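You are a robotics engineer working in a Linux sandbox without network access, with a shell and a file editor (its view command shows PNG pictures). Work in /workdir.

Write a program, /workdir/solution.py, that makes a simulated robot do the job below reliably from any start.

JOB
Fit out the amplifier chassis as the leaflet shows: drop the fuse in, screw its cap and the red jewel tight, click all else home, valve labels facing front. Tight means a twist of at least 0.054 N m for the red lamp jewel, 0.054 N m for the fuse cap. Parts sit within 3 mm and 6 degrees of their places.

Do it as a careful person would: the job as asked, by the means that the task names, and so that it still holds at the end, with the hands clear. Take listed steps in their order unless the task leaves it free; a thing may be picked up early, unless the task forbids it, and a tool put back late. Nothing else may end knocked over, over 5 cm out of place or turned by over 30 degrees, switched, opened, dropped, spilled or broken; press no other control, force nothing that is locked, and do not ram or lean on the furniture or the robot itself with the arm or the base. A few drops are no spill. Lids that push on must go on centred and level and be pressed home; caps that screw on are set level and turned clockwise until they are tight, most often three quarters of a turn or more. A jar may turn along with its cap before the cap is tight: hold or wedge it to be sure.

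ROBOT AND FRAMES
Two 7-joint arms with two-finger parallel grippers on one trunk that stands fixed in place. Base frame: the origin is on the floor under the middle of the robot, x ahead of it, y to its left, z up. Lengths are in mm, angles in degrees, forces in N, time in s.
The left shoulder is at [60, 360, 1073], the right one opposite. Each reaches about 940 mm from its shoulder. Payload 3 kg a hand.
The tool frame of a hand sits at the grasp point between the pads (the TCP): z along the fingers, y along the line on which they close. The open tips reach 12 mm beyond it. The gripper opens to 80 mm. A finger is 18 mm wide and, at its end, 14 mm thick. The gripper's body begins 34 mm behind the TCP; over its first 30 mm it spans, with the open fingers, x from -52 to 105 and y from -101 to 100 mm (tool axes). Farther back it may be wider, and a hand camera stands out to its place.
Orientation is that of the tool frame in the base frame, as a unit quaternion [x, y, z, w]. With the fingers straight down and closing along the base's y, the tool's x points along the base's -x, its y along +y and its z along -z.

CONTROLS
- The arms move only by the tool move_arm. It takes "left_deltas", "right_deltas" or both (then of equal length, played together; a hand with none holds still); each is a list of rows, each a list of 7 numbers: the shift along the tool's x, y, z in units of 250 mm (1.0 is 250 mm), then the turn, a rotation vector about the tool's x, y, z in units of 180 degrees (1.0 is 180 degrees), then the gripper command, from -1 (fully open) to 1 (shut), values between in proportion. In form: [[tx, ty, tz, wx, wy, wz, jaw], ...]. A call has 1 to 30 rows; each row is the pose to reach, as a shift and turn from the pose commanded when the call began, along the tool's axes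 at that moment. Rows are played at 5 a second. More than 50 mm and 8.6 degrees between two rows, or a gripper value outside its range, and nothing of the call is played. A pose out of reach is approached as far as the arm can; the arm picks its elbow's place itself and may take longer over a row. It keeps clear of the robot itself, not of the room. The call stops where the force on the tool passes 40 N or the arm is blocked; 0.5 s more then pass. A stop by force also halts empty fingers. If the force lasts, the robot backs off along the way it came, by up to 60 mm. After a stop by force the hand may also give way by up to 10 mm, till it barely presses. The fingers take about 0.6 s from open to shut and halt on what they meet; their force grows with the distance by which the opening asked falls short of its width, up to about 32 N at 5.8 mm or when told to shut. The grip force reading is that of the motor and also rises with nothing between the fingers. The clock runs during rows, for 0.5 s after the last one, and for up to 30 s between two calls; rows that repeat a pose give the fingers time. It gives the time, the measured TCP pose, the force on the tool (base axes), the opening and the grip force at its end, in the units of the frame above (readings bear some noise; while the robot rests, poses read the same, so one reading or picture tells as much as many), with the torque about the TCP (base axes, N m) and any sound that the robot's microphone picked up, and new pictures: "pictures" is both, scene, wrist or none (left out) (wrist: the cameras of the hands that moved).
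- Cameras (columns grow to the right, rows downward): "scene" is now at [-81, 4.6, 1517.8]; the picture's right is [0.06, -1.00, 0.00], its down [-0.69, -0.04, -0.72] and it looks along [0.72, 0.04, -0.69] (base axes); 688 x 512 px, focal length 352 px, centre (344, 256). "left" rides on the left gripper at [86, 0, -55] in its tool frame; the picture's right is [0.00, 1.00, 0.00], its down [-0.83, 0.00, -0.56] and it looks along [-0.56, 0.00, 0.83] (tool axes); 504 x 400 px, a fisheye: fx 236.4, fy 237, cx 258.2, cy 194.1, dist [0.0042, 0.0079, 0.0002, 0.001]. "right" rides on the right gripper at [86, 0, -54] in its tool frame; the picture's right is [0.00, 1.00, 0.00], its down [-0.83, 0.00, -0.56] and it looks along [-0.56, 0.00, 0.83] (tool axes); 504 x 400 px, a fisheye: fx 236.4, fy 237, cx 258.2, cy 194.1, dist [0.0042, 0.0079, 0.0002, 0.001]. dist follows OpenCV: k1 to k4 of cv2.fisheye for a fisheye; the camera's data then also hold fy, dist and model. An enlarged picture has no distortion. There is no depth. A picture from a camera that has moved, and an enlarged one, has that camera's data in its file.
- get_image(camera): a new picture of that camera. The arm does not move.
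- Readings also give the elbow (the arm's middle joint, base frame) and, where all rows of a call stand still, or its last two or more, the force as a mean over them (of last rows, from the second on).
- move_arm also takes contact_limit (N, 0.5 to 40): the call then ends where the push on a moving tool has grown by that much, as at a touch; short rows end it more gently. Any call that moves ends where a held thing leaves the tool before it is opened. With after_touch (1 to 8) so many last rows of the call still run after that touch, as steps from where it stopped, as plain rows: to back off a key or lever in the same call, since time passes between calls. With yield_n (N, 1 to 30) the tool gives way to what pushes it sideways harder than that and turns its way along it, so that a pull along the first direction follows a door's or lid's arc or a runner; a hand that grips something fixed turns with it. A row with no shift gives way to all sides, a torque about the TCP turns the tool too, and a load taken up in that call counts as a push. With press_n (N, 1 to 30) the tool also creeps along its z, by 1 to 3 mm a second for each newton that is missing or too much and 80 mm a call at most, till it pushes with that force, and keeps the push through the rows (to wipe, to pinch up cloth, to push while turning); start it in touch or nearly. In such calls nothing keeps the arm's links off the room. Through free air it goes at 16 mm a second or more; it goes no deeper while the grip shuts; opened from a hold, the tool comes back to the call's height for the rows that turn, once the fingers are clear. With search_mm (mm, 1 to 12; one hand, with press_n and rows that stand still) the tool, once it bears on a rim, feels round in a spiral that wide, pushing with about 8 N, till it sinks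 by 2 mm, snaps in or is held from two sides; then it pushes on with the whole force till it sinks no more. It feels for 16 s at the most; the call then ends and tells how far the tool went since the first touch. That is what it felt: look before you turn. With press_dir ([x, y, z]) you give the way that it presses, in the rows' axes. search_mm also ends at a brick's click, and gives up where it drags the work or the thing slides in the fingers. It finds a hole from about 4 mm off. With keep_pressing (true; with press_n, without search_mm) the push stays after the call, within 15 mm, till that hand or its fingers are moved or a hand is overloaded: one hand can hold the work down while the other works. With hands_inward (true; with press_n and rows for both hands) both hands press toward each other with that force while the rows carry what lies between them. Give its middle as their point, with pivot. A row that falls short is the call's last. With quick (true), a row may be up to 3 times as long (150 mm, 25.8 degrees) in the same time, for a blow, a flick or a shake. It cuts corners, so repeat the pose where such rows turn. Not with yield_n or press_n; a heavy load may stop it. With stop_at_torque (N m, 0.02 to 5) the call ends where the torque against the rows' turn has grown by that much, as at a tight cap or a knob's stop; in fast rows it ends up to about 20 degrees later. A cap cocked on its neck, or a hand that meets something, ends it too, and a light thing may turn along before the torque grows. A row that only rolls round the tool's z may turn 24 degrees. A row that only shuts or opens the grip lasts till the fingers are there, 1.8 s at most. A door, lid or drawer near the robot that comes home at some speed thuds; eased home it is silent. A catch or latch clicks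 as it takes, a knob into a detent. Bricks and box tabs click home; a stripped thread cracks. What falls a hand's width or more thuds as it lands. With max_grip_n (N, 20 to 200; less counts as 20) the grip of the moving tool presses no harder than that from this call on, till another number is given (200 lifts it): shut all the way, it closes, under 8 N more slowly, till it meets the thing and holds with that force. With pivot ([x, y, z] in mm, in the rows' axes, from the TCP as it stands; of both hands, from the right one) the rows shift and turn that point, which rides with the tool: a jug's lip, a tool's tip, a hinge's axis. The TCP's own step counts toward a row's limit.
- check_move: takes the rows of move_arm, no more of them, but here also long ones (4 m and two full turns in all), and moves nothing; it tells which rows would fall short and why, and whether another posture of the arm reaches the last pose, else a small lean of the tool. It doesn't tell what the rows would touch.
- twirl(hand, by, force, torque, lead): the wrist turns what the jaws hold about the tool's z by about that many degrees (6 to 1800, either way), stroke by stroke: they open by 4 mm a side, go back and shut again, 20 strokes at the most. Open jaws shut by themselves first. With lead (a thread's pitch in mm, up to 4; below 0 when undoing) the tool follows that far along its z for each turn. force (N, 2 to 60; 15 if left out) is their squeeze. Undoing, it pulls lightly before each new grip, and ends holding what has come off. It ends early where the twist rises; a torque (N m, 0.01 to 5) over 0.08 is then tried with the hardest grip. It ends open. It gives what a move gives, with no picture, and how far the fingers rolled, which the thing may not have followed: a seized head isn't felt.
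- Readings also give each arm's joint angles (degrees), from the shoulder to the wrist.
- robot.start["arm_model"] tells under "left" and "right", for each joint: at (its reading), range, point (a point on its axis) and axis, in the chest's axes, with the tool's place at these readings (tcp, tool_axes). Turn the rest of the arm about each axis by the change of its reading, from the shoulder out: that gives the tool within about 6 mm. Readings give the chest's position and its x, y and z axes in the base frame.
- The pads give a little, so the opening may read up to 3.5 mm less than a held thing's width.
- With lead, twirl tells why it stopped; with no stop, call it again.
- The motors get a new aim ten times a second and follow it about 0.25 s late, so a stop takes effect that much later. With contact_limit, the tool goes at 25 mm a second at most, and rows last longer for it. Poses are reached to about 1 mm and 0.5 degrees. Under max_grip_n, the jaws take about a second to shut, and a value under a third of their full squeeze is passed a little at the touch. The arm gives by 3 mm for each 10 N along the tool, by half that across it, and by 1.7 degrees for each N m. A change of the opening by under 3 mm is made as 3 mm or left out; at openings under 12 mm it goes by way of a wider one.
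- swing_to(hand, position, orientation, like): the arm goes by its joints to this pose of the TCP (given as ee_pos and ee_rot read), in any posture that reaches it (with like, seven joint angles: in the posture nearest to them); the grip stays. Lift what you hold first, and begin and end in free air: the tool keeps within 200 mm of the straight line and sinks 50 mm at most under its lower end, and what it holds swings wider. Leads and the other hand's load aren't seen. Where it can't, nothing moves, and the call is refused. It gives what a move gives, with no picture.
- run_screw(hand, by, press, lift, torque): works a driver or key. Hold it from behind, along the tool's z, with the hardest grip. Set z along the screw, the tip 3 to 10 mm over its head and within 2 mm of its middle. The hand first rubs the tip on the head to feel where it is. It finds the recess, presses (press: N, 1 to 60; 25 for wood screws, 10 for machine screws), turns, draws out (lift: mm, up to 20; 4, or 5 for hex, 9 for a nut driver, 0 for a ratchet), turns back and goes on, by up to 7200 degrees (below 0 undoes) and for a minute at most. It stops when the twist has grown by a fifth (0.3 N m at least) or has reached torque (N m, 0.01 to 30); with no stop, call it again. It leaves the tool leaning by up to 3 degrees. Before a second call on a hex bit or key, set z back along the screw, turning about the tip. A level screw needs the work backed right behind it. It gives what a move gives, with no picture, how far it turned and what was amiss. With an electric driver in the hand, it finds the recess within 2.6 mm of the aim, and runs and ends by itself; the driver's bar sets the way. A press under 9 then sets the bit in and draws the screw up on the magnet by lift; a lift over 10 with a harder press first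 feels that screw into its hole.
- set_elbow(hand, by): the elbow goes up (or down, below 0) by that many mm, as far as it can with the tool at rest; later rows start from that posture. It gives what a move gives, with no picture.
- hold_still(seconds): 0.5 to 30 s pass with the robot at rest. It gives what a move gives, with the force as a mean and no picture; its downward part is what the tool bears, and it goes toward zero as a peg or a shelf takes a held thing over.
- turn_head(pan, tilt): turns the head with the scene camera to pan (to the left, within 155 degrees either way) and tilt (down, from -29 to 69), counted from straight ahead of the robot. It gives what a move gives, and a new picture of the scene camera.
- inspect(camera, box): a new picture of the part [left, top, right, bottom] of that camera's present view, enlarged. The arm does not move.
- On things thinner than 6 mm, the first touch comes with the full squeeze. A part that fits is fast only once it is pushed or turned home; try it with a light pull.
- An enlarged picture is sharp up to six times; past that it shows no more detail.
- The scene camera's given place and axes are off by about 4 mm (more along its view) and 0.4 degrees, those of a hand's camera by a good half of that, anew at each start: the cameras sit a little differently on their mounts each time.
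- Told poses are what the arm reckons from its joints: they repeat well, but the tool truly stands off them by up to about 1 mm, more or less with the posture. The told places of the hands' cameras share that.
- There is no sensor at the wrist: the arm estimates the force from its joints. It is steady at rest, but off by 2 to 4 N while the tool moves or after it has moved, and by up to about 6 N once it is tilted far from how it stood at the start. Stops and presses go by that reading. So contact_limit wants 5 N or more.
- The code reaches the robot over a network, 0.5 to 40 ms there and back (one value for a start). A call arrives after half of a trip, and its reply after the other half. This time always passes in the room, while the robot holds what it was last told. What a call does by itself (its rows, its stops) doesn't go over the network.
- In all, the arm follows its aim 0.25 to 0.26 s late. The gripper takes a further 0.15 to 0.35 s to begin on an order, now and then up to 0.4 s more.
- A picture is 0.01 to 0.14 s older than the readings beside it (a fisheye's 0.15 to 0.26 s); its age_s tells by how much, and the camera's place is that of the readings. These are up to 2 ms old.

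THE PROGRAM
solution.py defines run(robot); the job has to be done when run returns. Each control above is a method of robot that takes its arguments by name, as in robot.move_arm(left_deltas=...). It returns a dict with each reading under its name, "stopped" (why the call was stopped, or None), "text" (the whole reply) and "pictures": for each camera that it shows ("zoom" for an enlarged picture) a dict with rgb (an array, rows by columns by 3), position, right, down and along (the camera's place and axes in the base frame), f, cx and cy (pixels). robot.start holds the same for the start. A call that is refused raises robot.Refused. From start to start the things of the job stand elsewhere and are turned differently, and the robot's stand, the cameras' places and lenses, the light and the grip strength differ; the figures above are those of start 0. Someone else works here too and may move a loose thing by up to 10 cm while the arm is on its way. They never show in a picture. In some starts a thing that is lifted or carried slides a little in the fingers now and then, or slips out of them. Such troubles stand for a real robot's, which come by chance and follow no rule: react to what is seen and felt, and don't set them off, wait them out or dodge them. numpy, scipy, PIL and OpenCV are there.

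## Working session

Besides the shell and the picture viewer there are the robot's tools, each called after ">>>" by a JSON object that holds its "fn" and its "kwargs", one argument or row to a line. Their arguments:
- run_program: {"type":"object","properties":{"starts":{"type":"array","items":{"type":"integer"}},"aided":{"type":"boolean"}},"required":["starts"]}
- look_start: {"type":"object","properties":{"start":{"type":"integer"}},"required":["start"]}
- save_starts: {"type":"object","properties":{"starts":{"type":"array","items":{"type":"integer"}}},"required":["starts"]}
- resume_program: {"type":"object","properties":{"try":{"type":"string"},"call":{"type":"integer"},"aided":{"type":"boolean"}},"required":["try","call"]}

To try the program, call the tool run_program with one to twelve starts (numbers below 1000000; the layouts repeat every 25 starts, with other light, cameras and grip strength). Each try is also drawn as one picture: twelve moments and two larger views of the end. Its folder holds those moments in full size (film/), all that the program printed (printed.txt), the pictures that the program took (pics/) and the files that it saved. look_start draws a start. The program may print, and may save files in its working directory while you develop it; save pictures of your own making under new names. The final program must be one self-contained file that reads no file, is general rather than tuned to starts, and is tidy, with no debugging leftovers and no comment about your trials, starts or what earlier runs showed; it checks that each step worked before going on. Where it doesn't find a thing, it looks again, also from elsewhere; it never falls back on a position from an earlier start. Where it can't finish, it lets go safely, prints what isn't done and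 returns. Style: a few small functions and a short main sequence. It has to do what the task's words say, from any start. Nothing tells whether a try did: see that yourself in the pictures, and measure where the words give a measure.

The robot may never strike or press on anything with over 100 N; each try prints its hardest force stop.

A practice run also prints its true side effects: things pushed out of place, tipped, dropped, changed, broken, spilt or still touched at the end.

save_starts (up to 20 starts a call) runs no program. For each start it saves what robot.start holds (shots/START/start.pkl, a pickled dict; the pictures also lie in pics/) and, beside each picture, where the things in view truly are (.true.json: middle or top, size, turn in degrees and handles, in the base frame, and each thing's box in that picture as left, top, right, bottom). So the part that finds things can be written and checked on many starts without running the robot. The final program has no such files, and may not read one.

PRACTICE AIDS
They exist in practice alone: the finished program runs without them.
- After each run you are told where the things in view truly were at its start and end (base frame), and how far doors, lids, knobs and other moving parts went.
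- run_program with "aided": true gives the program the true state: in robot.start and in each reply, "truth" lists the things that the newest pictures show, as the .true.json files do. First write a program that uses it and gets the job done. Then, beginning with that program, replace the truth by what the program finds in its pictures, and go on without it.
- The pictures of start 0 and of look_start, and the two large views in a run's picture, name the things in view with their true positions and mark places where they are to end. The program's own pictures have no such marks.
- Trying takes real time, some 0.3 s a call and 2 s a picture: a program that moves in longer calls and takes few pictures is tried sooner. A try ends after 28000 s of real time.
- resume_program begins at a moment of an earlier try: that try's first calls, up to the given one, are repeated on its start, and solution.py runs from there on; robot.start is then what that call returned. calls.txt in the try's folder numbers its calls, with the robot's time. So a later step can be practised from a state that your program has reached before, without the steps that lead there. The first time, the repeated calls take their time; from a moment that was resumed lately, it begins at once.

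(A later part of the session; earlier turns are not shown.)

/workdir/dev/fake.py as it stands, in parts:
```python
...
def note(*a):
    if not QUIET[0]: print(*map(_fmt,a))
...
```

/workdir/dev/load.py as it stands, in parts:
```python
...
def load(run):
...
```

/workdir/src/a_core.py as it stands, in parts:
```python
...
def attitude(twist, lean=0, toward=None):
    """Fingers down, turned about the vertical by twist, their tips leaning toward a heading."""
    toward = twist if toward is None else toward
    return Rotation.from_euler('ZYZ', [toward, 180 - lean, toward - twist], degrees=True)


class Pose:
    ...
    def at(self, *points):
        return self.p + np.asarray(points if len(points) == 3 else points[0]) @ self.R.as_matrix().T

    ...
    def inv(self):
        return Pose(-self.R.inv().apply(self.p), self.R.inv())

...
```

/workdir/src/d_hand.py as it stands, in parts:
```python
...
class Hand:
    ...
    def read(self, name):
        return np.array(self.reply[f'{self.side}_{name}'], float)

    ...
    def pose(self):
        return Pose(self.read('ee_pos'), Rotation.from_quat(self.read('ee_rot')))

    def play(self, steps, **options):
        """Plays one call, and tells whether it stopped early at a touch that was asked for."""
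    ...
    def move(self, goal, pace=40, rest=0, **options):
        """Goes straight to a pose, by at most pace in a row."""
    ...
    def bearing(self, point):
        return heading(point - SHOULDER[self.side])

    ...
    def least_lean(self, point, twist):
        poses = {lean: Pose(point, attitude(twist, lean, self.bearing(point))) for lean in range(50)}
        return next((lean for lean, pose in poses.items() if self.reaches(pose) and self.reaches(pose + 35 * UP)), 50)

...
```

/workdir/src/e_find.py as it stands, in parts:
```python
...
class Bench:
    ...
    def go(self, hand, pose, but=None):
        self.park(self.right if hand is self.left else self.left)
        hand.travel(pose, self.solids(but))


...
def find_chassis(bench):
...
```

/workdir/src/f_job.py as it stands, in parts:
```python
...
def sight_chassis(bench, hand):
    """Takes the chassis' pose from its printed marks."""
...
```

```bash
cd /workdir; cat src/f_job.py; cat dev/tail.py; cat dev/build.sh
```

```text
# ---------------------------------------------------------------- moving the chassis

def sight_chassis(bench, hand):
    """Takes the chassis' pose from its printed marks."""
    for twist in (-60, 0, -90):
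        bench.go(hand, hand.reaching(bench.chassis.at(-120, 60, 130), twist))
        found = find_marks(hand.look(bench.chassis.at(-40, 70, 0), 220), bench.chassis)
        if found:
            bench.chassis = found[0]
            return
    bench.chassis = find_chassis(bench)


def pull(bench, place, stroke):
    """Takes a post on the chassis between the fingers and draws it toward the robot."""
    hand, post = bench.left, bench.chassis.at(*place, 16)
    grasp = hand.reaching(post, -90)
    if place == TONE and grasp.axis[2] < -0.95:
        grasp += 30 * np.hypot(*grasp.axis[:2]) * UP
    else:
        grasp = hand.reaching(post, hand.bearing(post))
    hand.opening = 40
    bench.go(hand, grasp + 35 * UP)
    with suppress(Trouble):
        hand.lower(grasp)
        hand.grip(0)
        hand.move(hand.pose + [-stroke - 3, np.clip(bench.home.p[1] - bench.chassis.p[1], -6, 6), 0], 6, rest=2)
        note('pulled', place, stroke, hand.read('wrist_force'))
        hand.move(hand.pose + hand.read('wrist_force') * 0.2)
    hand.grip(40)
    hand.move(hand.pose + 40 * UP)


def draw_closer(bench):
    """Walks the chassis within reach, pulling at the tone shaft and the fuse holder by turns."""
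    goal = max(735, bench.home.p[0] - 190)
    for _ in range(20):
        way, yaw = bench.chassis.p[0] - goal, bench.chassis.yaw
        note('chassis', bench.chassis.p, yaw)
        if way < 8 and abs(yaw) < 3.5:
            return
        if yaw > 2:
            pull(bench, HOLDER, min((yaw + np.clip(way / 25, -1, 1.5)) * 9, 45))
        else:
            pull(bench, TONE, np.clip(way, 12, min((4.5 - yaw) * 9, 45)))
        sight_chassis(bench, bench.left)


def push_back(bench):
    """Walks the chassis back to where it stood, pushing at the two ends of its front by turns."""
    hand = bench.left

    def pushing(x, y):
        point = bench.home.at(x, y, -8)
        return Pose(point, attitude(0, max(12, hand.least_lean(point, 0)), hand.bearing(point)))

    for _ in range(4):
        bench.chassis = find_chassis(bench)
        way = bench.home.p[0] - bench.chassis.p[0]
        note('back', bench.chassis.p - bench.home.p, bench.chassis.yaw)
        if way < 15:
            return
        stops = [-way, -way, *np.linspace(-way, 0, int(way / 25) + 2)[1:], 0]
        hand.opening = 0
        bench.go(hand, pushing(-way - 145, 170))
        for reached, stop, y in zip(stops, stops[2:], cycle((170, -125))):
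            near = pushing(reached - 140, y)
            hand.move(hand.pose + [near.p[0] - hand.pose.p[0], 0, 0])
            hand.move(near)
            hand.move(pushing(stop - 115, y), 5, rest=1, contact_limit=34)
            note('pushed', y, hand.read('wrist_force'), hand.pose.p - pushing(stop - 115, y).p)
        hand.move(hand.pose + [-40, 0, 0])
        bench.chassis = bench.home
    raise Trouble('the chassis does not slide back')


def calibrate(bench, hand):
    """Finds how the camera sits on the hand from the marks, seen at three turns of the wrist."""
    above = bench.chassis.at(-40, 70, 170)
    while not hand.reaches(Pose(above + [15, 0, 0], attitude(0))):
        above += spin(hand.bearing(above)).apply([-10, 0, 0])
    sights = []
    for twist in (-70, 0, 70):
        bench.go(hand, Pose(above, attitude(hand.bearing(above) + twist)))
        view = hand.look(bench.chassis.at(-25, 60, 0), 250)
        found = find_marks(view, bench.chassis)
        if found and np.linalg.norm(found[0].p - bench.chassis.p) < 25:
            sights.append((view, *found[1:]))

    def placed(x):
        return bench.chassis * Pose([x[6], x[7], 0], spin(x[8]))

    def misfit(x):
        errors = [(view.pixels(placed(x).at(marks), view.told * nudge(x)) - pixels).ravel() / view.f * 1500
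                  for view, marks, pixels in sights]
        return np.concatenate(errors + [x[:3] / 2, x[3:6] / 0.25])

    best = least_squares(misfit, np.zeros(9), loss='soft_l1').x
    hand.fix, bench.chassis = nudge(best), placed(best)
    note('calibrated', hand.side, len(sights), best, bench.chassis.p, bench.chassis.yaw)


# ---------------------------------------------------------------- choosing a grasp

LEANS = (0, 8, 16, 24, 32, 40)
TWISTS = range(-80, 81, 16)


def grasp_pose(kind, pose, lean, twist):
    """The tool's pose on an upright part."""
    rise = kind.height - kind.depth + (lean / 12 if kind.height < 30 else 0)
    return pose * Pose(rise * UP, attitude(twist, lean))


def grasp_costs(hand, kind, pose, solids):
    """How awkward each lean and twist is for a part in this pose."""
    points = gripper_points(kind.width + 14)
    solids = solids[(np.hypot(*(solids[:, :2] - pose.p[:2]).T) > 5) | (solids[:, 2] > 50)]
    costs = np.full((len(LEANS), len(TWISTS)), np.inf)
    for i, j in np.ndindex(costs.shape):
        tool = grasp_pose(kind, pose, LEANS[i], TWISTS[j])
        turn = abs(TWISTS[j] + pose.yaw - hand.bearing(tool.p))
        if turn < 105 and hand.reaches(tool) and hand.reaches(tool + 70 * UP):
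            gap = clearance(tool.at(points), solids)
            if gap > 1:
                costs[i, j] = LEANS[i] + abs(TWISTS[j]) / 10 + 2 * max(7 - gap, 0)
    return costs


def plan(bench, part, start, goal):
    """The easiest way to carry a part to a pose with one hand: (cost, hand, lean, first twist, last twist)."""
    plans = []
    for hand in bench.hands:
        first, last = (grasp_costs(hand, part.kind, pose, bench.solids(part)) for pose in (start, goal))
        costs = first[:, :, None] + last[:, None, :]
        if part.kind.valve:
            costs += np.where(np.eye(len(TWISTS)), 0, np.inf)
        i, j, k = np.unravel_index(costs.argmin(), costs.shape)
        plans.append((costs[i, j, k], hand, LEANS[i], TWISTS[j], TWISTS[k]))
    return min(plans, key=score_of)


# ---------------------------------------------------------------- handling the parts

def pick(bench, part, hand, lean, twist):
    kind = part.kind
    hand.opening = kind.width + 14
    bench.go(hand, grasp_pose(kind, part.pose, lean, twist) + (kind.depth + 50) * UP)
    locate(bench, hand, part)
    grasp = grasp_pose(kind, part.pose, lean, twist)
    hand.move(grasp + (kind.depth + 22) * UP, rest=1)
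    hand.lower(grasp)
    width = hand.grip(0)
    note('grip', kind.name, hand.side, lean, twist, width, hand.read('wrist_force'))
    if abs(width - kind.width) > 3:
        raise Trouble(f'the fingers missed the {kind.name}')
    hand.load, hand.origin = Part(kind, hand.pose.inv() * part.pose), part.pose
    bench.loose.remove(part)
    hand.move(hand.pose + 25 * UP, 8)


def let_go(hand):
    kind, hand.load = hand.load.kind, None
    hand.grip(kind.width + 14)
    hand.move(hand.pose + (kind.depth + 45) * UP, 20, rest=2)


def set_down(bench, hand, goal):
    bench.go(hand, goal * hand.load.pose.inv() + 35 * UP)
    inspect_load(hand)
    tool = goal * hand.load.pose.inv()
    hand.settle(tool + 25 * UP)
    hand.move(tool + -3 * UP, 3, contact_limit=6)
    bench.loose.append(Part(hand.load.kind, goal))
    let_go(hand)
    return bench.loose[-1]


def fetch(bench, kind, seat):
    """Picks up a part for a seat, changing hands on the plate if need be. Gives the hand and the part's turn."""
    parts = [part for part in bench.loose if part.kind is kind and not part.lying]
    if not parts:
        raise Trouble(f'no {kind.name} is to be seen')
    part = min(parts, key=lambda part: np.linalg.norm(part.top - seat.p))
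    stage = bench.seat(kind, STAGE, 0)
    direct, onto, onward = (plan(bench, part, *way) for way in ((part.pose, seat), (part.pose, stage), (stage, seat)))
    if onto[0] + onward[0] + 55 < direct[0] and not kind.valve and kind is not FUSE:
        cost, hand, lean, first, last = onto
        note('plan stage', kind.name, cost, hand.side, lean, first, last)
        pick(bench, part, hand, lean, first)
        part = set_down(bench, hand, stage * Pose(R=spin(last - first)))
        part.pose, direct = stage, onward
    cost, hand, lean, first, last = direct
    note('plan', kind.name, cost, hand.side, lean, first, last)
    if cost == np.inf:
        raise Trouble(f'the {kind.name} is out of reach')
    pick(bench, part, hand, lean, first)
    return hand, last - first


def insert(bench, hand, place, turn):
    """Brings the held part into its seat, and gives the pose that it is to have there."""
    kind, turned = hand.load.kind, Pose(R=spin(turn))
    rim = kind.entry - kind.home
    stop, inside = {'drop': (8, 14), 'screw': (2, 5), 'click': (0, min(rim, 14) - 3)}[kind.fit]
    for _ in range(3):
        bench.go(hand, bench.seat(kind, place) * turned * hand.load.pose.inv() + (rim + 35) * UP)
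        inspect_load(hand)
        seat = locate_seat(bench, hand, kind, place)
        tool = seat * turned * hand.load.pose.inv()
        hand.lower(tool + (rim + 6) * UP)
        hand.snapped = False
        hand.move(tool + stop * UP, 3, contact_limit=6)
        note('touch', kind.name, hand.pose.p - tool.p, hand.read('wrist_force'))
        if hand.pose.p[2] - tool.p[2] > inside:
            hand.press(28 if kind.fit == 'click' else 5, search_mm=4)
        if kind.fit == 'click' and not hand.snapped and hand.pose.p[2] - tool.p[2] < inside:
            hand.press(30)
        note('in', kind.name, hand.snapped, hand.pose.p - tool.p, hand.read('wrist_force'), hand.read('opening'))
        if hand.snapped or hand.pose.p[2] - tool.p[2] < inside:
            return seat
    raise Trouble(f'the {kind.name} does not find its seat')


def thumb(bench, hand, kind, seat):
    """Presses on the top of a part with shut fingers."""
    tip = hand.reaching(Part(kind, seat).top + 12 * UP, 0)
    hand.opening = 0
    bench.go(hand, tip + 30 * UP)
    hand.move(tip + -4 * UP, 2, contact_limit=34)
    note('THUMB', kind.name, hand.snapped, hand.pose.p - tip.p, hand.read('wrist_force'))
    hand.opening = kind.width + 14
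    hand.move(tip + 45 * UP, 20, rest=2)


def screw(bench, hand, kind, seat):
    """Turns a part down its thread in short strokes, and tells whether it got tight."""
    grasp = grasp_pose(kind, seat + 3 * UP, 0, 50)
    if not hand.reaches(grasp + 30 * UP):
        hand = bench.left
    hand.opening = kind.width + 14
    bench.go(hand, grasp + 30 * UP)
    hand.lower(grasp)
    for stroke in range(16):
        hand.settle(grasp + -min(stroke * 100 / 360, 3) * UP, 8)
        hand.reply = bench.robot.twirl(hand=hand.side, by=100, force=15, torque=0.1, lead=1)
        if tight := 'torque asked for' in hand.reply['text']:
            break
    note('twirl', stroke, hand.pose.p - grasp.p, hand.pose.yaw)
    hand.move(hand.pose + 45 * UP, 20, rest=2)
    return tight


def secure(bench, hand, kind, seat):
    """Screws or presses a part that sits in its seat till it is fast, and tells whether it is."""
    fast = hand.snapped or kind.fit == 'drop'
    for attempt in range(4):
        proud = standing_proud(hand, kind, seat)
        if proud == np.inf and not fast:
            bench.fitted.pop()
            raise Trouble(f'the {kind.name} has left its seat')
        if fast and (hand.snapped or proud < 2.5) or attempt == 3:
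            return fast
        if kind.fit == 'screw':
            fast = screw(bench, hand, kind, seat)
        else:
            thumb(bench, hand, kind, seat)
            fast = hand.snapped or kind.fit == 'drop'


def fit(bench, kind, place):
    hand, turn = fetch(bench, kind, bench.seat(kind, place))
    seat = insert(bench, hand, place, turn)
    bench.fitted.append((kind, place))
    let_go(hand)
    if secure(bench, hand, kind, seat):
        bench.done.append((kind, place))


def free_hands(bench):
    """Puts back what a hand still holds, and lifts the hands away from the work."""
    for hand in bench.hands:
        hand.reply = bench.robot.hold_still(seconds=1)
        if hand.load and hand.read('opening') > hand.load.kind.width - 4:
            with suppress(Trouble):
                set_down(bench, hand, hand.origin)
        hand.load = None
        if hand.pose.p[2] < PLATE + 200:
            with suppress(Trouble):
                hand.grip(max(hand.read('opening') + 10, hand.opening))
                hand.move(hand.pose + 60 * UP, 15)
    bench.park(*bench.hands)


# ---------------------------------------------------------------- the job

def prepare(bench):
    bench.home = bench.chassis = find_chassis(bench)
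    sight_chassis(bench, bench.left)
    bench.home = bench.chassis
    draw_closer(bench)
    for hand in bench.hands:
        calibrate(bench, hand)
    bench.head.error = find_chassis(bench).p - bench.chassis.p
    survey(bench)


def attempt(bench, action, *arguments, tries=3):
    """Does a step. After trouble, it looks the bench over anew and tries again."""
    for _ in range(tries):
        try:
            return action(bench, *arguments)
        except (Trouble, bench.robot.Refused) as trouble:
            print(f'Trouble: {trouble}')
            note('TROUBLE', trouble, bench.left.pose.p, bench.right.pose.p)
            with suppress(Trouble, bench.robot.Refused):
                free_hands(bench)
                survey(bench)


def assemble(bench):
    for k, step in enumerate(STEPS):
        beneath = [earlier for earlier in STEPS[:k] if earlier[1] == step[1]]
        if step not in bench.fitted and all(earlier in bench.done for earlier in beneath):
            attempt(bench, fit, *step)


def run(robot):
    bench = Bench(robot)
    attempt(bench, prepare)
    if bench.home:
        assemble(bench)
        assemble(bench)
        attempt(bench, push_back)
    attempt(bench, free_hands)
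    for kind, place in STEPS:
        if (kind, place) not in bench.done:
            print(f'Not done: the {kind.name} at {place}')


import pickle as _pk, time as _time
_LOG = []; _KEPT = []; TRUTH = [[]]
_out = open('notes.txt', 'w')
def _fmt(a):
    if isinstance(a, np.ndarray): return '[' + ' '.join(f'{v:.1f}'.rstrip('0').rstrip('.') for v in a.ravel()) + ']'
    if isinstance(a, (float, np.floating)): return f'{a:.2f}'
    if isinstance(a, Pose): return _fmt(a.p) + _fmt(a.R.as_euler('ZYZ', degrees=True))
    if isinstance(a, (tuple, list)): return '(' + ' '.join(map(_fmt, a)) + ')'
    return str(a)
_calls = [0]
def note(*a):
    _out.write(f'#{_calls[0]} ' + ' '.join(map(_fmt, a)) + '\n'); _out.flush()
def _m(p): return (p.p, p.R.as_quat())
def keep(view, role, hand=None, part=None, **more):
    name = f'k{_calls[0]:04d}_{role}.png'
    cv2.imwrite(name, view.rgb[..., ::-1].astype(np.uint8))
    _KEPT.append(dict(file=name, n=_calls[0], role=role, f=view.f, centre=view.centre, cam=_m(view.pose), side=hand and hand.side, tool=hand and _m(hand.pose),
                      opening=hand and hand.read('opening'), kind=part and part.kind.name, guess=part and _m(part.pose), truth=TRUTH[0], **more))
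    _pk.dump(_KEPT, open('kept.pkl', 'wb'))
class _Spy:
    def __init__(s, robot): s._r = robot; s.start = robot.start; s.Refused = robot.Refused
    def __getattr__(s, name):
        f = getattr(s._r, name)
        def call(**kw):
            r = f(**kw); _calls[0] += 1
            extra = [l for l in r['text'].split('\n') if not l.startswith(('left_', 'right_', 'chest', 'head', 'time_s', 'left joints', 'right joints', 'stops so far', 'taken')) and 'times; it has' not in l and 'changed by as much' not in l]
            if extra and name != 'check_move': note('   >', name, ' | '.join(extra).replace('; the commanded pose is now the measured one', '')[:300])
            if r.get('pictures'): TRUTH[0] = list(r.get('truth') or [])
            _LOG.append((_calls[0], name, {k: v for k, v in kw.items() if 'deltas' not in k}, {k: v for k, v in r.items() if k not in ('pictures', 'text', 'truth')}))
            return r
        return call
def error(part):
    c = [t for t in TRUTH[0] if t['name'] == part.kind.name]
    if not c: return None
    t = min(c, key=lambda t: np.linalg.norm(t['centre'] - part.middle))
    d = part.middle - t['centre']
    return None if np.linalg.norm(d) > 25 else ('err', d, t['tilt'], (part.pose.yaw - t['yaw'] - 90) * part.kind.valve)
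_look = Head.look
def _kept_look(self, point, *a):
    v = _look(self, point, *a); keep(v, 'cell', centre3=point, size=a); return v
Head.look = _kept_look
_run = run
def run(robot):
    import warnings; warnings.simplefilter('ignore')
    t = _time.time()
    try: (globals().get('dev_run') or _run)(_Spy(robot))
    except Exception:
        import traceback; note(traceback.format_exc()); print('CRASH', traceback.format_exc()[-200:])
    finally: note('real time', _time.time() - t, 'cpu', _time.process_time()); _pk.dump(_LOG, open('log.pkl', 'wb'))
#!/bin/bash
cd /workdir
cat src/a_core.py src/b_view.py src/c_shapes.py src/c_fit.py src/d_hand.py src/e_find.py src/f_job.py dev/tail.py $1 > solution.py
python3 -m pyflakes solution.py 2>/dev/null; python3 -c "import solution"
```

```bash
cd /workdir; ls runs | tail -20; for s in 0 3 5 9 16 18; do echo "== $s"; grep -nE "back|pushed|TROUBLE|scene chassis|pulled|^#[0-9]+ chassis" runs/022_start$s/notes.txt | cut -d: -f2- | cut -c1-170 | head -70; done | head -330
```

```text
018_start16
019_start16
020_start17
020_start2
021_start0
021_start1
021_start12
021_start13
021_start16
021_start18
021_start3
021_start5
021_start6
021_start9
022_start0
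022_start16
022_start18
022_start3
022_start5
022_start9
== 0
#10 scene chassis 0.60 [865.5 222.5 795.5] 0.40
#14 chassis [869.6 220.7 795.5] 0.02
#23 pulled (-72 68) 40.34 [20.4 -4.5 -0.4]
#30 chassis [835.7 223.6 795.5] 4.62
#45 chassis [822.5 221.2 795.5] 1.23
#53 pulled (-72 68) 29.39 [20.3 -2 -1.1]
#59 chassis [798.1 222.6 795.5] 4.42
#72 chassis [787.7 220.8 795.5] 1.69
#80 pulled (-72 68) 25.28 [19.3 -0.9 -0.6]
#86 chassis [767.1 222 795.5] 4.35
#100 chassis [757 220.7 795.5] 1.84
#108 pulled (-72 68) 21.99 [21.2 -3.7 -0.2]
#115 chassis [739.1 221.9 795.5] 4.07
#131 chassis [727.4 220.7 795.5] 1.20
#163 scene chassis 0.66 [723.1 221.5 795.5] 1.60
#165 scene chassis 0.66 [727.9 220.7 795.5] 1.60
#762 scene chassis 0.58 [727.9 220.9 795.5] 1.60
#762 back [-141.7 0.2 0] 1.60
#769 pushed 170 [0.1 1 0.7] [-28.2 0.4 -0.2]
#773 pushed -125 [-6.4 1.5 2] [-45.5 0.1 0.3]
#777 pushed 170 [-0.5 1.4 0.7] [-73.8 3.6 0.1]
#778 TROUBLE stopped in row 1 (left hand): the force on the tool passed its limit at 40 N (the readings are from after the stop); the commanded pose is now the measured o
#788 scene chassis 0.57 [734.5 221.5 795.5] -0.20
#791 scene chassis 0.57 [734.5 221.5 795.5] -0.20
#791 back [-135.1 0.8 0] -0.20
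#798 pushed 170 [-19.9 2.9 -1.5] [-7.4 0.5 -2.7]
#802 pushed -125 [-0.8 2 -0.7] [-43.7 -0.3 -0.2]
#806 pushed 170 [-1.4 0.9 0.7] [-51.7 -0.4 -0.1]
#808 TROUBLE stopped in row 3 (left hand): the force on the tool passed its limit at 50 N (the readings are from after the stop); the commanded pose is now the measured o
#816 scene chassis 0.53 [744.5 217.7 795.5] -2.50
#819 scene chassis 0.53 [744.5 217.7 795.5] -2.50
#819 back [-125.1 -3 0] -2.50
#825 pushed 170 [-3.7 2 1.1] [-13 1.3 0.5]
#829 pushed -125 [-3.4 1.9 0.4] [-48.4 -0.9 0.4]
#833 pushed 170 [-1.6 -0.1 0.7] [-53.2 0.5 0.4]
#835 TROUBLE stopped in row 2 (left hand): the force on the tool passed its limit at 40 N (the readings are from after the stop); the commanded pose is now the measured o
#844 scene chassis 0.24 [621.7 413.7 795.5] 0.60
#845 scene chassis 0.23 [689.3 13.7 795.5] 0.20
#846 scene chassis 0.25 [630.1 222.7 795.5] 0.30
#847 scene chassis 0.54 [746.1 217.7 795.5] -2.70
== 3
#12 scene chassis 0.59 [813.7 169.5 795.5] 0.10
#17 chassis [819.2 171.3 795.5] 0.41
#25 pulled (-72 68) 36.82 [19.3 -2.9 -1.5]
#31 chassis [787.7 174.1 795.5] 4.49
#46 chassis [774.1 172.4 795.5] 1.02
#54 pulled (-72 68) 31.31 [18.8 -2.6 -3.1]
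#59 chassis [747.7 174.5 795.5] 4.47
#72 chassis [736.6 173.4 795.5] 1.66
#104 scene chassis 0.62 [731.3 171.9 795.5] 1.30
#106 scene chassis 0.62 [737.7 170.9 795.5] 1.30
#687 scene chassis 0.25 [584.9 167.7 795.5] 0.10
#688 scene chassis 0.20 [582.3 -40.3 795.5] -1.90
#689 scene chassis 0.55 [737.7 170.9 795.5] 1.30
#689 back [-81.5 -0.4 0] 1.30
#694 pushed 170 [-3.2 0.8 -0.8] [-22.5 0.9 -0.7]
#698 pushed -125 [-4.3 1.2 3.2] [-39.1 -0.1 0.1]
#702 pushed 170 [-0.8 -0.3 0.2] [-54.7 -0.6 -5.9]
#706 pushed -125 [-0.1 -0.1 -1.6] [-30.4 -4.7 1.5]
#710 pushed 170 [-1.9 -0.2 -0.3] [-45.5 0.2 1.6]
#715 scene chassis 0.26 [576.5 144.3 795.5] 3.70
#716 scene chassis 0.21 [582.1 -40.3 795.5] -1.90
#717 scene chassis 0.26 [585.3 -74.3 795.5] 0.00
#718 scene chassis 0.23 [584.9 182.3 795.5] 0.00
#720 scene chassis 0.26 [575.9 139.3 795.5] 3.70
#721 scene chassis 0.23 [577.1 -42.3 795.5] -0.10
#722 scene chassis 0.27 [577.3 -74.5 795.5] 0.00
#723 scene chassis 0.22 [577.1 182.7 795.5] 0.10
#725 scene chassis 0.23 [585.1 139.9 795.5] 0.00
#726 scene chassis 0.22 [582.9 -40.1 795.5] -2.00
#727 scene chassis 0.27 [578.3 -73.9 795.5] -0.10
#728 scene chassis 0.23 [585.3 184.7 795.5] 0.10
#728 TROUBLE the chassis is not to be seen [449.8 600.2 1080] [449.8 -400 1079.7]
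#732 scene chassis 0.26 [576.9 139.1 795.5] 3.80
#733 scene chassis 0.21 [582.3 -40.1 795.5] -1.90
#734 scene chassis 0.26 [585.3 -74.3 795.5] 0.00
#735 scene chassis 0.23 [584.9 182.5 795.5] 0.00
#737 scene chassis 0.27 [576.1 139.3 795.5] 3.70
#738 scene chassis 0.23 [577.1 -42.1 795.5] -0.10
#739 scene chassis 0.27 [577.3 -74.7 795.5] -0.10
#740 scene chassis 0.22 [577.1 182.7 795.5] 0.10
#742 scene chassis 0.23 [585.3 140.5 795.5] 0.10
#743 scene chassis 0.22 [582.7 -40.3 795.5] -1.90
#744 scene chassis 0.27 [578.3 -73.9 795.5] -0.10
#745 scene chassis 0.23 [585.3 183.9 795.5] 0.00
#747 scene chassis 0.26 [576.5 143.1 795.5] 3.70
#748 scene chassis 0.21 [582.1 -40.1 795.5] -1.80
#749 scene chassis 0.27 [577.9 -74.3 795.5] -0.10
#750 scene chassis 0.23 [584.9 183.1 795.5] 0.00
#752 scene chassis 0.26 [576.1 138.3 795.5] 3.70
#753 scene chassis 0.23 [577.1 -42.7 795.5] -0.10
#754 scene chassis 0.28 [577.3 -74.7 795.5] -0.10
#755 scene chassis 0.23 [577.1 182.5 795.5] 0.10
#757 scene chassis 0.23 [585.3 140.3 795.5] 0.10
#758 scene chassis 0.21 [582.3 -40.5 795.5] -1.70
#759 scene chassis 0.27 [578.3 -73.9 795.5] -0.10
#760 scene chassis 0.23 [585.1 184.9 795.5] 0.00
#760 TROUBLE the chassis is not to be seen [450.1 600 1079.9] [449.4 -399.7 1079.8]
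#764 scene chassis 0.27 [576.7 140.9 795.5] 3.70
#765 scene chassis 0.21 [582.3 -40.3 795.5] -1.90
#766 scene chassis 0.26 [585.1 -74.3 795.5] 0.00
#767 scene chassis 0.23 [584.9 182.7 795.5] 0.00
#769 scene chassis 0.27 [576.1 140.5 795.5] 3.70
#770 scene chassis 0.23 [577.1 -42.1 795.5] -0.10
#771 scene chassis 0.28 [577.3 -74.7 795.5] -0.10
#772 scene chassis 0.23 [577.1 182.1 795.5] 0.10
#774 scene chassis 0.23 [585.1 140.9 795.5] 0.10
#775 scene chassis 0.21 [585.3 -42.7 795.5] 0.00
#776 scene chassis 0.26 [585.5 -73.7 795.5] 0.00
#777 scene chassis 0.23 [585.1 182.5 795.5] 0.10
#779 scene chassis 0.26 [576.5 143.3 795.5] 3.70
== 5
#11 scene chassis 0.68 [926.1 160.1 795.5] -0.30
#17 chassis [921.6 175.2 795.5] -0.39
#26 pulled (-72 68) 44.00 [24 -6.4 0.3]
#33 chassis [886.9 178.3 795.5] 4.29
#41 pulled (-68 -168) 45 [18.9 10.3 -0.4]
#46 chassis [871.3 178.6 795.5] 0.25
#55 pulled (-72 68) 38.21 [22 -2.3 -0.2]
#60 chassis [841.3 180.6 795.5] 4.43
#70 pulled (-68 -168) 45 [20.1 9 -0.2]
#75 chassis [824.5 180.1 795.5] 0.15
#84 pulled (-72 68) 39.11 [21.8 -2.4 -2.3]
#89 chassis [794.4 180.9 795.5] 4.02
#101 chassis [780.7 180.8 795.5] 0.49
#110 pulled (-72 68) 36.09 [20.3 -2.2 -3.4]
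#117 chassis [752.2 180.9 795.5] 4.49
#131 chassis [738.5 179.8 795.5] 0.80
#165 scene chassis 0.68 [743.3 166.7 795.5] 0.80
#167 scene chassis 0.68 [737.1 174.5 795.5] 0.90
#811 scene chassis 0.57 [737.1 174.5 795.5] 0.90
#811 back [-184.5 -0.7 0] 0.90
#818 pushed 170 [-2.9 -1.5 0.6] [-27.5 -0.1 0]
#822 pushed -125 [-3.2 0.6 3.8] [-42.7 0.1 -0.8]
#826 pushed 170 [1.5 -0.6 1.3] [-70.9 0.5 -0.4]
#827 TROUBLE stopped in row 1 (left hand): the force on the tool passed its limit at 40 N (the readings are from after the stop); the commanded pose is now the measured o
#835 scene chassis 0.58 [740.9 174.9 795.5] -0.10
#838 scene chassis 0.58 [740.9 174.9 795.5] -0.10
#838 back [-180.7 -0.3 0] -0.10
#845 pushed 170 [1.4 -0.7 -0.1] [-18 0.6 -4.4]
#849 pushed -125 [1.1 -1.4 1.3] [-37.7 -2.8 -5]
#853 pushed 170 [0.5 -0.4 0.3] [-59.7 0.3 0.1]
#857 pushed -125 [-2.9 1.7 2] [-36.5 -6.4 2]
#859 TROUBLE stopped in row 6 (left hand): the force on the tool passed its limit at 40 N (the readings are from after the stop); the commanded pose is now the measured o
#870 scene chassis 0.27 [652.7 122.9 795.5] -0.40
#871 scene chassis 0.35 [919.7 -76.9 795.5] -0.30
#874 scene chassis 0.27 [652.7 123.5 795.5] -0.40
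#875 scene chassis 0.35 [919.7 -76.9 795.5] -0.30
#875 back [-1.9 -252.1 0] -0.30
== 9
#12 scene chassis 0.55 [814.5 169.3 795.5] -0.10
#17 chassis [821.7 172.1 795.5] 0.10
#24 pulled (-72 68) 39.59 [19.9 -2.4 -3.4]
#30 chassis [789.7 174.7 795.5] 4.16
#40 pulled (-68 -168) 45 [14.2 14.2 -1.1]
#47 chassis [773.9 173.7 795.5] 0.09
#55 pulled (-72 68) 38.95 [17.9 -2.8 -3]
#61 chassis [743.2 176.2 795.5] 4.47
#70 pulled (-68 -168) 43.18 [15.3 16.3 -0.4]
#77 chassis [727.8 173.6 795.5] 0.41
#110 scene chassis 0.57 [721.9 171.1 795.5] 0.20
#112 scene chassis 0.57 [727.3 171.7 795.5] 0.20
#126 TROUBLE the cartridge fuse is not where it was [450.1 600.2 1080] [627.3 -252.8 827.4]
#135 scene chassis 0.57 [727.3 171.7 795.5] 0.20
#149 TROUBLE the cartridge fuse is not where it was [450.1 599.9 1080] [628.1 -252.2 827.6]
#159 scene chassis 0.57 [727.3 171.7 795.5] 0.20
#173 TROUBLE the cartridge fuse is not where it was [450.1 599.9 1080] [627.4 -252.5 827.7]
#183 scene chassis 0.57 [727.3 171.7 795.5] 0.20
#293 TROUBLE the amplifier knob is not where it was [661.3 -165.9 814.1] [449.5 -400.4 1079.6]
#305 scene chassis 0.56 [727.3 171.9 795.5] 0.10
#779 scene chassis 0.50 [727.5 171.9 795.5] 0.10
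#779 back [-94.2 -0.2 0] 0.10
#785 pushed 170 [-0.9 1.8 -0.2] [-21.9 1.2 -5]
#789 pushed -125 [-0.7 3.1 -0.2] [-42.2 -2 -4.7]
#793 pushed 170 [-0.6 2.1 1.4] [-40.9 -0.1 -6]
#796 TROUBLE stopped in row 2 (left hand): the force on the tool passed its limit at 40 N (the readings are from after the stop); the commanded pose is now the measured o
#807 scene chassis 0.21 [577.5 -54.9 795.5] -0.30
#808 scene chassis 0.52 [752.9 168.1 795.5] -3.60
#811 scene chassis 0.21 [577.5 -54.3 795.5] -0.30
#812 scene chassis 0.51 [752.9 168.1 795.5] -3.60
#812 back [-68.8 -4 0] -3.60
#819 pushed 170 [-2.2 0.6 -0.1] [-13.6 2.7 -0.5]
#823 pushed -125 [-1.7 2 1.4] [-54.7 -0.4 0.6]
#827 pushed 170 [-5.6 1.7 1.9] [-57.6 0.1 0.1]
#829 TROUBLE stopped in row 2 (left hand): the force on the tool passed its limit at 76 N (the readings are from after the stop); the commanded pose is now the measured o
#839 scene chassis 0.21 [578.5 366.7 795.5] -0.20
#840 scene chassis 0.21 [577.5 -54.9 795.5] -0.30
#841 scene chassis 0.20 [577.7 122.7 795.5] 0.10
#842 scene chassis 0.35 [697.5 171.7 795.5] -4.40
#845 scene chassis 0.21 [578.5 366.3 795.5] -0.20
#846 scene chassis 0.21 [577.5 -54.7 795.5] -0.30
#847 scene chassis 0.21 [577.9 122.9 795.5] 0.00
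#848 scene chassis 0.35 [697.5 171.5 795.5] -4.40
#848 back [-124.2 -0.6 0] -4.40
#855 pushed 170 [-1.5 2.7 -0.9] [-0.1 -0.2 -0.2]
#859 pushed -125 [-6 2.6 1.9] [-1.6 -0.4 0.1]
#863 pushed 170 [-13.7 3.4 3.6] [-4.4 0.1 0.3]
#867 pushed -125 [-1.7 2.9 -1] [-48.9 0.6 -0.7]
#871 pushed 170 [-1 3 -1.5] [-52.8 0.1 0.4]
#873 TROUBLE stopped in row 3 (left hand): the force on the tool passed its limit at 40 N (the readings are from after the stop); the commanded pose is now the measured o
#881 scene chassis 0.22 [578.5 366.3 795.5] -0.20
#882 scene chassis 0.21 [577.5 -54.9 795.5] -0.30
#883 scene chassis 0.21 [584.9 122.9 795.5] -0.10
#884 scene chassis 0.33 [707.9 170.3 795.5] -4.30
== 16
#11 scene chassis 0.45 [865.5 156.7 795.5] 0.30
#17 chassis [917.6 170.4 795.5] 0.09
#22 pulled (-72 68) 39.70 [20.5 -4 -0.4]
#28 chassis [882.9 172.7 795.5] 4.62
#43 chassis [870 170.3 795.5] 1.58
#52 pulled (-72 68) 26.24 [19.7 -4.5 -3.1]
#59 chassis [847.1 172.7 795.5] 4.85
#72 chassis [835.9 170.6 795.5] 2.05
#81 pulled (-68 -168) 31.99 [18.3 10 -1.1]
#88 chassis [825.7 169.7 795.5] -0.46
#96 pulled (-72 68) 44.61 [19.7 -4.7 -3.1]
#103 chassis [786.5 173.6 795.5] 5.07
#116 chassis [776.5 171.6 795.5] 2.33
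#124 pulled (-68 -168) 34.47 [18.6 11.6 -2.1]
#131 chassis [765.8 171 795.5] -0.36
#140 pulled (-72 68) 30.78 [20.4 -1.9 -2.9]
#147 chassis [739.7 172.7 795.5] 3.39
#183 scene chassis 0.74 [746.3 160.5 795.5] 3.40
#185 scene chassis 0.74 [742.1 173.1 795.5] 3.40
#855 scene chassis 0.21 [670.7 359.3 795.5] 3.30
#856 scene chassis 0.21 [743.7 -43.9 795.5] -2.90
#857 scene chassis 0.21 [668.9 440.7 795.5] 0.40
#858 scene chassis 0.24 [646.3 171.5 795.5] 0.00
#860 scene chassis 0.22 [674.3 360.1 795.5] 3.40
#861 scene chassis 0.22 [739.7 -43.5 795.5] -2.90
#862 scene chassis 0.23 [665.1 435.7 795.5] 0.40
#863 scene chassis 0.32 [677.5 170.9 795.5] 3.40
#865 scene chassis 0.25 [682.7 361.9 795.5] 3.50
#866 scene chassis 0.22 [672.3 438.5 795.5] 0.10
#867 scene chassis 0.22 [747.5 -42.7 795.5] -3.10
#868 scene chassis 0.24 [648.9 173.9 795.5] 0.00
#868 TROUBLE the chassis is not to be seen [450.4 600.1 1080.1] [450 -399.6 1079.7]
#872 scene chassis 0.23 [678.5 360.1 795.5] 3.40
#873 scene chassis 0.22 [743.7 -43.9 795.5] -3.00
#874 scene chassis 0.29 [606.3 170.5 795.5] 0.00
#875 scene chassis 0.21 [669.1 440.7 795.5] 0.40
#877 scene chassis 0.22 [674.5 360.5 795.5] 3.30
#878 scene chassis 0.23 [739.7 -43.7 795.5] -2.90
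#879 scene chassis 0.23 [665.1 436.1 795.5] 0.40
#880 scene chassis 0.32 [677.5 171.1 795.5] 3.40
#882 scene chassis 0.25 [683.1 361.1 795.5] 3.60
#883 scene chassis 0.21 [672.3 438.7 795.5] 0.10
#884 scene chassis 0.23 [747.1 -42.9 795.5] -3.00
#885 scene chassis 0.24 [648.9 173.9 795.5] 0.00
#887 scene chassis 0.22 [678.5 360.7 795.5] 3.40
#888 scene chassis 0.21 [743.9 -43.9 795.5] -3.00
#889 scene chassis 0.21 [669.1 437.7 795.5] 0.40
#890 scene chassis 0.29 [606.3 170.9 795.5] 0.00
#892 scene chassis 0.22 [674.3 360.1 795.5] 3.40
#893 scene chassis 0.22 [739.7 -43.7 795.5] -2.90
#894 scene chassis 0.32 [677.5 171.1 795.5] 3.40
#895 scene chassis 0.23 [665.1 436.3 795.5] 0.40
#897 scene chassis 0.22 [674.9 362.9 795.5] 3.20
#898 scene chassis 0.18 [674.7 441.1 795.5] 1.50
#899 scene chassis 0.40 [685.5 172.3 795.5] 3.20
#899 back [-232.1 1.9 0] 3.20
#906 pushed 170 [-2.5 -0.2 -0.2] [0.6 -0.1 -0.5]
#910 pushed -125 [-2.8 0.3 -0.6] [0.5 0.4 0.1]
#914 pushed 170 [-4.9 -3 -0.2] [-23.5 -0 0.5]
#918 pushed -125 [-2 0.5 1.2] [-30.2 -1.2 -0.5]
#922 pushed 170 [-4.5 -2.2 -0.5] [-69.1 -0.9 0.2]
#923 TROUBLE stopped in row 1 (left hand): the force on the tool passed its limit at 95 N (the readings are from after the stop); the commanded pose is now the measured o
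#933 scene chassis 0.21 [683.1 361.9 795.5] 2.80
#934 scene chassis 0.21 [744.5 -43.9 795.5] -3.00
#935 scene chassis 0.20 [673.1 436.9 795.5] 2.00
#936 scene chassis 0.64 [744.9 173.7 795.5] 2.80
#939 scene chassis 0.21 [683.1 361.9 795.5] 2.80
#940 scene chassis 0.21 [744.5 -43.9 795.5] -3.00
#941 scene chassis 0.64 [744.9 173.7 795.5] 2.90
#941 back [-172.7 3.3 0] 2.90
== 18
#14 scene chassis 0.63 [868.9 264.1 795.5] 0.10
#19 chassis [871.8 270.6 795.5] -0.09
#26 pulled (-72 68) 41.30 [21.3 -4.8 -2.2]
#33 chassis [838.8 273.2 795.5] 4.60
#46 chassis [830.2 272.5 795.5] 2.37
#57 chassis [823.2 271.9 795.5] 0.61
#65 pulled (-72 68) 35.00 [21.2 -6.4 -3.3]
#72 chassis [795.9 273.8 795.5] 4.23
#86 chassis [785.7 272.7 795.5] 1.64
#95 pulled (-72 68) 25.70 [20 -2.9 -1.8]
#101 chassis [767 273.3 795.5] 4.39
#117 chassis [756.2 271.9 795.5] 1.75
#126 pulled (-72 68) 21.21 [20.1 -4.8 -0.9]
#133 chassis [741.7 271.7 795.5] 3.72
#147 chassis [731.2 270.9 795.5] 1.19
#177 scene chassis 0.73 [728.9 265.5 795.5] 1.40
#179 scene chassis 0.73 [730.3 269.9 795.5] 1.40
#728 scene chassis 0.59 [730.1 278.7 795.5] 1.40
#728 back [-141.7 8.1 0] 1.40
#733 pushed 170 [-2.8 -2.8 1] [-28.7 -0.2 -1.2]
#737 pushed -125 [-4.9 -0.3 3.1] [-45 -1.2 0.2]
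#741 pushed 170 [-1.5 -0.7 0.1] [-64.6 2.7 -5.5]
#742 TROUBLE stopped in row 1 (left hand): the force on the tool passed its limit at 43 N (the readings are from after the stop); the commanded pose is now the measured o
#750 scene chassis 0.61 [738.1 268.5 795.5] -0.80
#753 scene chassis 0.61 [738.1 268.5 795.5] -0.80
#753 back [-133.7 -2.1 0] -0.80
#760 pushed 170 [-0.3 0.6 -0.2] [-21 1.3 0]
#764 pushed -125 [0.7 -1.7 0.2] [-41.6 -2.2 -5.1]
#768 pushed 170 [0.6 -1.9 -1.4] [-58 0.7 -4.7]
#770 TROUBLE stopped in row 3 (left hand): the force on the tool passed its limit at 42 N (the readings are from after the stop); the commanded pose is now the measured o
#780 scene chassis 0.62 [749.7 267.5 795.5] -1.10
#783 scene chassis 0.62 [749.7 267.5 795.5] -1.10
#783 back [-122.1 -3.1 0] -1.10
#789 pushed 170 [-3.6 -1.5 0.5] [-21.2 0.9 0.9]
#793 pushed -125 [-0.2 -0.6 -1.5] [-38.8 -3.3 -4.9]
#797 pushed 170 [0.1 -0.6 -1.5] [-60.5 1.9 -4.9]
#799 TROUBLE stopped in row 2 (left hand): the force on the tool passed its limit at 40 N (the readings are from after the stop); the commanded pose is now the measured o
#809 scene chassis 0.62 [765.3 267.7 795.5] -1.00
```

```bash
cd /workdir; sed -n '1,45p' runs/022_start0/notes.txt | cut -c1-330; echo ...; grep -n "^#76[2-9]\|^#77[0-9]\|^#79[0-9]\|^#80[0-9]" runs/022_start0/notes.txt | cut -c1-330
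```

```text
#10 scene chassis 0.60 [865.5 222.5 795.5] 0.40
#14 chassis [869.6 220.7 795.5] 0.02
#23 pulled (-72 68) 40.34 [20.4 -4.5 -0.4]
#30 chassis [835.7 223.6 795.5] 4.62
#39    > move_arm stopped in row 11 (left hand): the held thing left the tool
#45 chassis [822.5 221.2 795.5] 1.23
#53 pulled (-72 68) 29.39 [20.3 -2 -1.1]
#59 chassis [798.1 222.6 795.5] 4.42
#67    > move_arm stopped in row 10 (left hand): the held thing left the tool
#72 chassis [787.7 220.8 795.5] 1.69
#80 pulled (-72 68) 25.28 [19.3 -0.9 -0.6]
#86 chassis [767.1 222 795.5] 4.35
#96    > move_arm stopped in row 9 (left hand): the held thing left the tool
#100 chassis [757 220.7 795.5] 1.84
#108 pulled (-72 68) 21.99 [21.2 -3.7 -0.2]
#115 chassis [739.1 221.9 795.5] 4.07
#125    > move_arm stopped in row 9 (left hand): the held thing left the tool
#131 chassis [727.4 220.7 795.5] 1.20
#139 calibrated left 3 [0.7 0.5 1.3 0.1 -0 -0.2 0.6 -0.1 0.1] [728 220.6 795.5] 1.34
#156 calibrated right 3 [-0 -0.5 0.5 0.2 0 -0.3 -0 0.2 0.1] [728 220.7 795.5] 1.45
#163 scene chassis 0.66 [723.1 221.5 795.5] 1.60
#165 scene chassis 0.66 [727.9 220.7 795.5] 1.60
#166 tray 0.44 [742.8 -114.4 752] 0.36
#174    found screening can 1.99 [752.7 -178.8 746] 0.00 False (err [4.7 0.2 0] 0 0.00)
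#174    found small valve 1.91 [683.7 565.8 748] -0.95 False (err [-1.3 0.8 0.2] 0 0.05)
#174    found screening can 1.89 [751.7 -50.3 746] 0.00 False (err [3.7 0.7 0] 0 0.00)
#174    found small valve 1.88 [682.6 503.5 748] -1.90 False (err [-0.4 0.5 0.2] 0 -0.90)
#174    found screening can 1.87 [752.3 -114.5 746] 0.00 False (err [4.3 0.5 0] 0 0.00)
#174    found small valve 1.80 [684.5 627.6 748] -1.90 False (err [-1.5 1.6 0.2] 0 -0.90)
#174    found cartridge fuse 1.75 [669.6 -179.4 746] 0.00 False None
#174    false cartridge fuse 1.75 [669.7 -179.5 746]
#174    found black based valve 1.74 [769 626.1 748] -0.61 False (err [-2 1.1 0.2] 0 0.39)
#174    found rectifier valve 1.73 [767.4 502.3 748] -0.91 False (err [-0.6 1.3 0.5] 0 0.09)
#174    found blue smoothing capacitor 1.70 [819.9 -154.4 746] 0.00 False (err [4.9 0.6 0.8] 0 0.00)
#174    found blue smoothing capacitor 1.67 [819.2 -74 746] 0.00 False (err [4.2 1 0.8] 0 0.00)
#174    found black based valve 1.61 [768.7 563.8 748] -3.03 False (err [-1.3 0.8 0.2] 0 -2.03)
#174    found amplifier knob 1.57 [704.1 -92.7 746] 0.00 False (err [4.1 0.3 0.5] 0 0.00)
#174    found fuse cap 1.45 [704.1 -145 746] 0.00 False (err [4.1 -0 0] 0 0.00)
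#174    found red lamp jewel 1.44 [656.6 -119.1 746] 0.00 False (err [4.6 -0.1 -0.2] 0 0.00)
#174    found amplifier knob 1.35 [801.2 -242.1 740] 0.00 False (err [5.2 -0.1 0.5] 0 -0.00)
#174    false small valve 1.19 [623.3 -0.6 748]
#174    false small valve 1.17 [622.6 -0.6 748]
#174    false small valve 1.02 [817.3 2.1 748]
#174    false small valve 1.02 [817.2 2.1 748]
#174    false black based valve 1.02 [630.7 -2.3 748]
...
238:#762 scene chassis 0.58 [727.9 220.9 795.5] 1.60
239:#762 back [-141.7 0.2 0] 1.60
240:#769    > move_arm stopped in row 6 (left hand): the force on the tool passed its limit at 40 N (the readings are from after the stop)
241:#769 pushed 170 [0.1 1 0.7] [-28.2 0.4 -0.2]
242:#773    > move_arm stopped in row 9 (left hand): the force on the tool passed its limit at 40 N (the readings are from after the stop)
243:#773 pushed -125 [-6.4 1.5 2] [-45.5 0.1 0.3]
244:#777    > move_arm stopped in row 3 (left hand): the force on the tool passed its limit at 40 N (the readings are from after the stop)
245:#777 pushed 170 [-0.5 1.4 0.7] [-73.8 3.6 0.1]
246:#778    > move_arm stopped in row 1 (left hand): the force on the tool passed its limit at 40 N (the readings are from after the stop)
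247:#778 TROUBLE stopped in row 1 (left hand): the force on the tool passed its limit at 40 N (the readings are from after the stop); the commanded pose is now the measured one [619.3 393.5 781.4] [450.5 -400.4 1079.9]
251:#791 scene chassis 0.57 [734.5 221.5 795.5] -0.20
252:#791 back [-135.1 0.8 0] -0.20
253:#798 pushed 170 [-19.9 2.9 -1.5] [-7.4 0.5 -2.7]
254:#802    > move_arm stopped in row 10 (left hand): the force on the tool passed its limit at 41 N (the readings are from after the stop)
255:#802 pushed -125 [-0.8 2 -0.7] [-43.7 -0.3 -0.2]
256:#806    > move_arm stopped in row 7 (left hand): the force on the tool passed its limit at 48 N (the readings are from after the stop)
257:#806 pushed 170 [-1.4 0.9 0.7] [-51.7 -0.4 -0.1]
258:#808    > move_arm stopped in row 3 (left hand): the force on the tool passed its limit at 50 N (the readings are from after the stop)
259:#808 TROUBLE stopped in row 3 (left hand): the force on the tool passed its limit at 50 N (the readings are from after the stop); the commanded pose is now the measured one [635.3 367.1 787.7] [449.6 -399.8 1079.9]
```

```bash
cd /workdir; ls runs/022_start0 runs/022_start0/film | head -60 | tr '\n' ' '; cat runs/022_start0/printed.txt | tail -20 | cut -c1-250; sed -n '760,780p' runs/022_start0/calls.txt | cut -c1-200; cat shots/0/pics/*scene*.true.json | python3 -c "
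import json,sys
d=json.load(sys.stdin)
for t in (d if isinstance(d,list) else d.get('things',d)):
    if 'chassis' in t['name']: print(t)
"
```

```text
runs/022_start0: calls.txt film film.png k0010_cell.png k0163_cell.png k0165_cell.png k0166_cell.png k0167_cell.png k0168_cell.png k0169_cell.png k0170_cell.png k0171_cell.png k0172_cell.png k0173_cell.png k0174_cell.png k0179_pick.png k0190_held.png k0191_seat.png k0199_done.png k0203_pick.png k0210_held.png k0211_seat.png k0219_done.png k0260_done.png k0272_pick.png k0283_held.png k0284_seat.png k0290_done.png k0334_done.png k0339_pick.png k0351_held.png k0352_seat.png k0359_done.png k0368_pick.png k0381_held.png k0395_pick.png k0404_held.png k0405_seat.png k0414_done.png k0418_pick.png k0428_held.png k0429_seat.png k0438_done.png k0444_pick.png k0456_held.png k0457_seat.png k0464_done.png k0470_pick.png k0479_held.png k0480_seat.png k0488_done.png k0495_pick.png k0508_held.png k0509_seat.png k0518_done.png k0525_pick.png k0537_held.png k0538_seat.png k0545_done.png Trouble: stopped in row 1 (left hand): the force on the tool passed its limit at 40 N (the readings are from after the stop); the commanded pose is now the measured one
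Trouble: stopped in row 3 (left hand): the force on the tool passed its limit at 50 N (the readings are from after the stop); the commanded pose is now the measured one
Trouble: stopped in row 2 (left hand): the force on the tool passed its limit at 40 N (the readings are from after the stop); the commanded pose is now the measured one
760 1187.3 s move_arm
761 1188.3 s turn_head
762 1188.8 s inspect
763 1190.6 s move_arm
764 1192.3 s move_arm
765 1193.4 s move_arm
766 1194.5 s move_arm
767 1195.2 s move_arm
768 1196.0 s move_arm
769 1197.6 s move_arm
770 1198.3 s move_arm
771 1200.0 s move_arm
772 1200.9 s move_arm
773 1203.3 s move_arm
774 1204.0 s move_arm
775 1205.7 s move_arm
776 1206.6 s move_arm
777 1207.5 s move_arm
778 1208.5 s move_arm
779 1210.0 s hold_still
780 1211.5 s move_arm
{'name': 'chassis parts tray', 'centre': [740.0, -115.0, 749.0], 'size': [200.0, 235.0, 18.0], 'yaw': -90.0, 'tilt': 0, 'foot_top_z': [740.0, 758.0], 'box': [363, 228, 432, 284]}
```

```bash
cd /workdir; cat > dev/push1.py <<'EOF'

def dev_run(robot):
    bench = Bench(robot); hand = bench.left
    bench.home = bench.chassis = find_chassis(bench)
    sight_chassis(bench, hand)
    note('chassis', bench.chassis.p, bench.chassis.yaw)
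    for y, lean, slope in ((190, 12, 0), (-195, 12, 0), (190, 12, .4), (-195, 12, .4), (190, 45, 0), (-195, 45, .3), (0, 25, .5)):
        point = bench.chassis.at(-105 - 28, y, -20)
        start = Pose(point, attitude(0, max(lean, hand.least_lean(point + [40, 0, 0], 0)), hand.bearing(point)))
        hand.opening = 0
        bench.go(hand, start)
        hand.move(start + [30, 0, 0], 3, contact_limit=6)
        start = hand.pose
        note('TRY', y, lean, slope, bench.chassis.inv().at(start.p), start.axis)
        for k in range(1, 8):
            rows = [Pose(start.R.inv().apply([1.2 * j, 0, 1.2 * j * slope])) for j in (1, 2, 3)]
            aim = start + np.array([1, 0, slope]) * 3.6 * k
            way = hand.pose.inv() * aim
            stopped = hand.play(rows, contact_limit=40)
            note('   step', k, hand.pose.p - aim.p, hand.read('wrist_force'), hand.read('wrist_torque') * 10)
            if stopped: break
        hand.move(hand.pose + [-30, 0, 0], 10)
        sight_chassis(bench, hand)
        note('chassis', bench.chassis.p, bench.chassis.yaw)
EOF
dev/build.sh dev/push1.py
```

```text
(no output)
```

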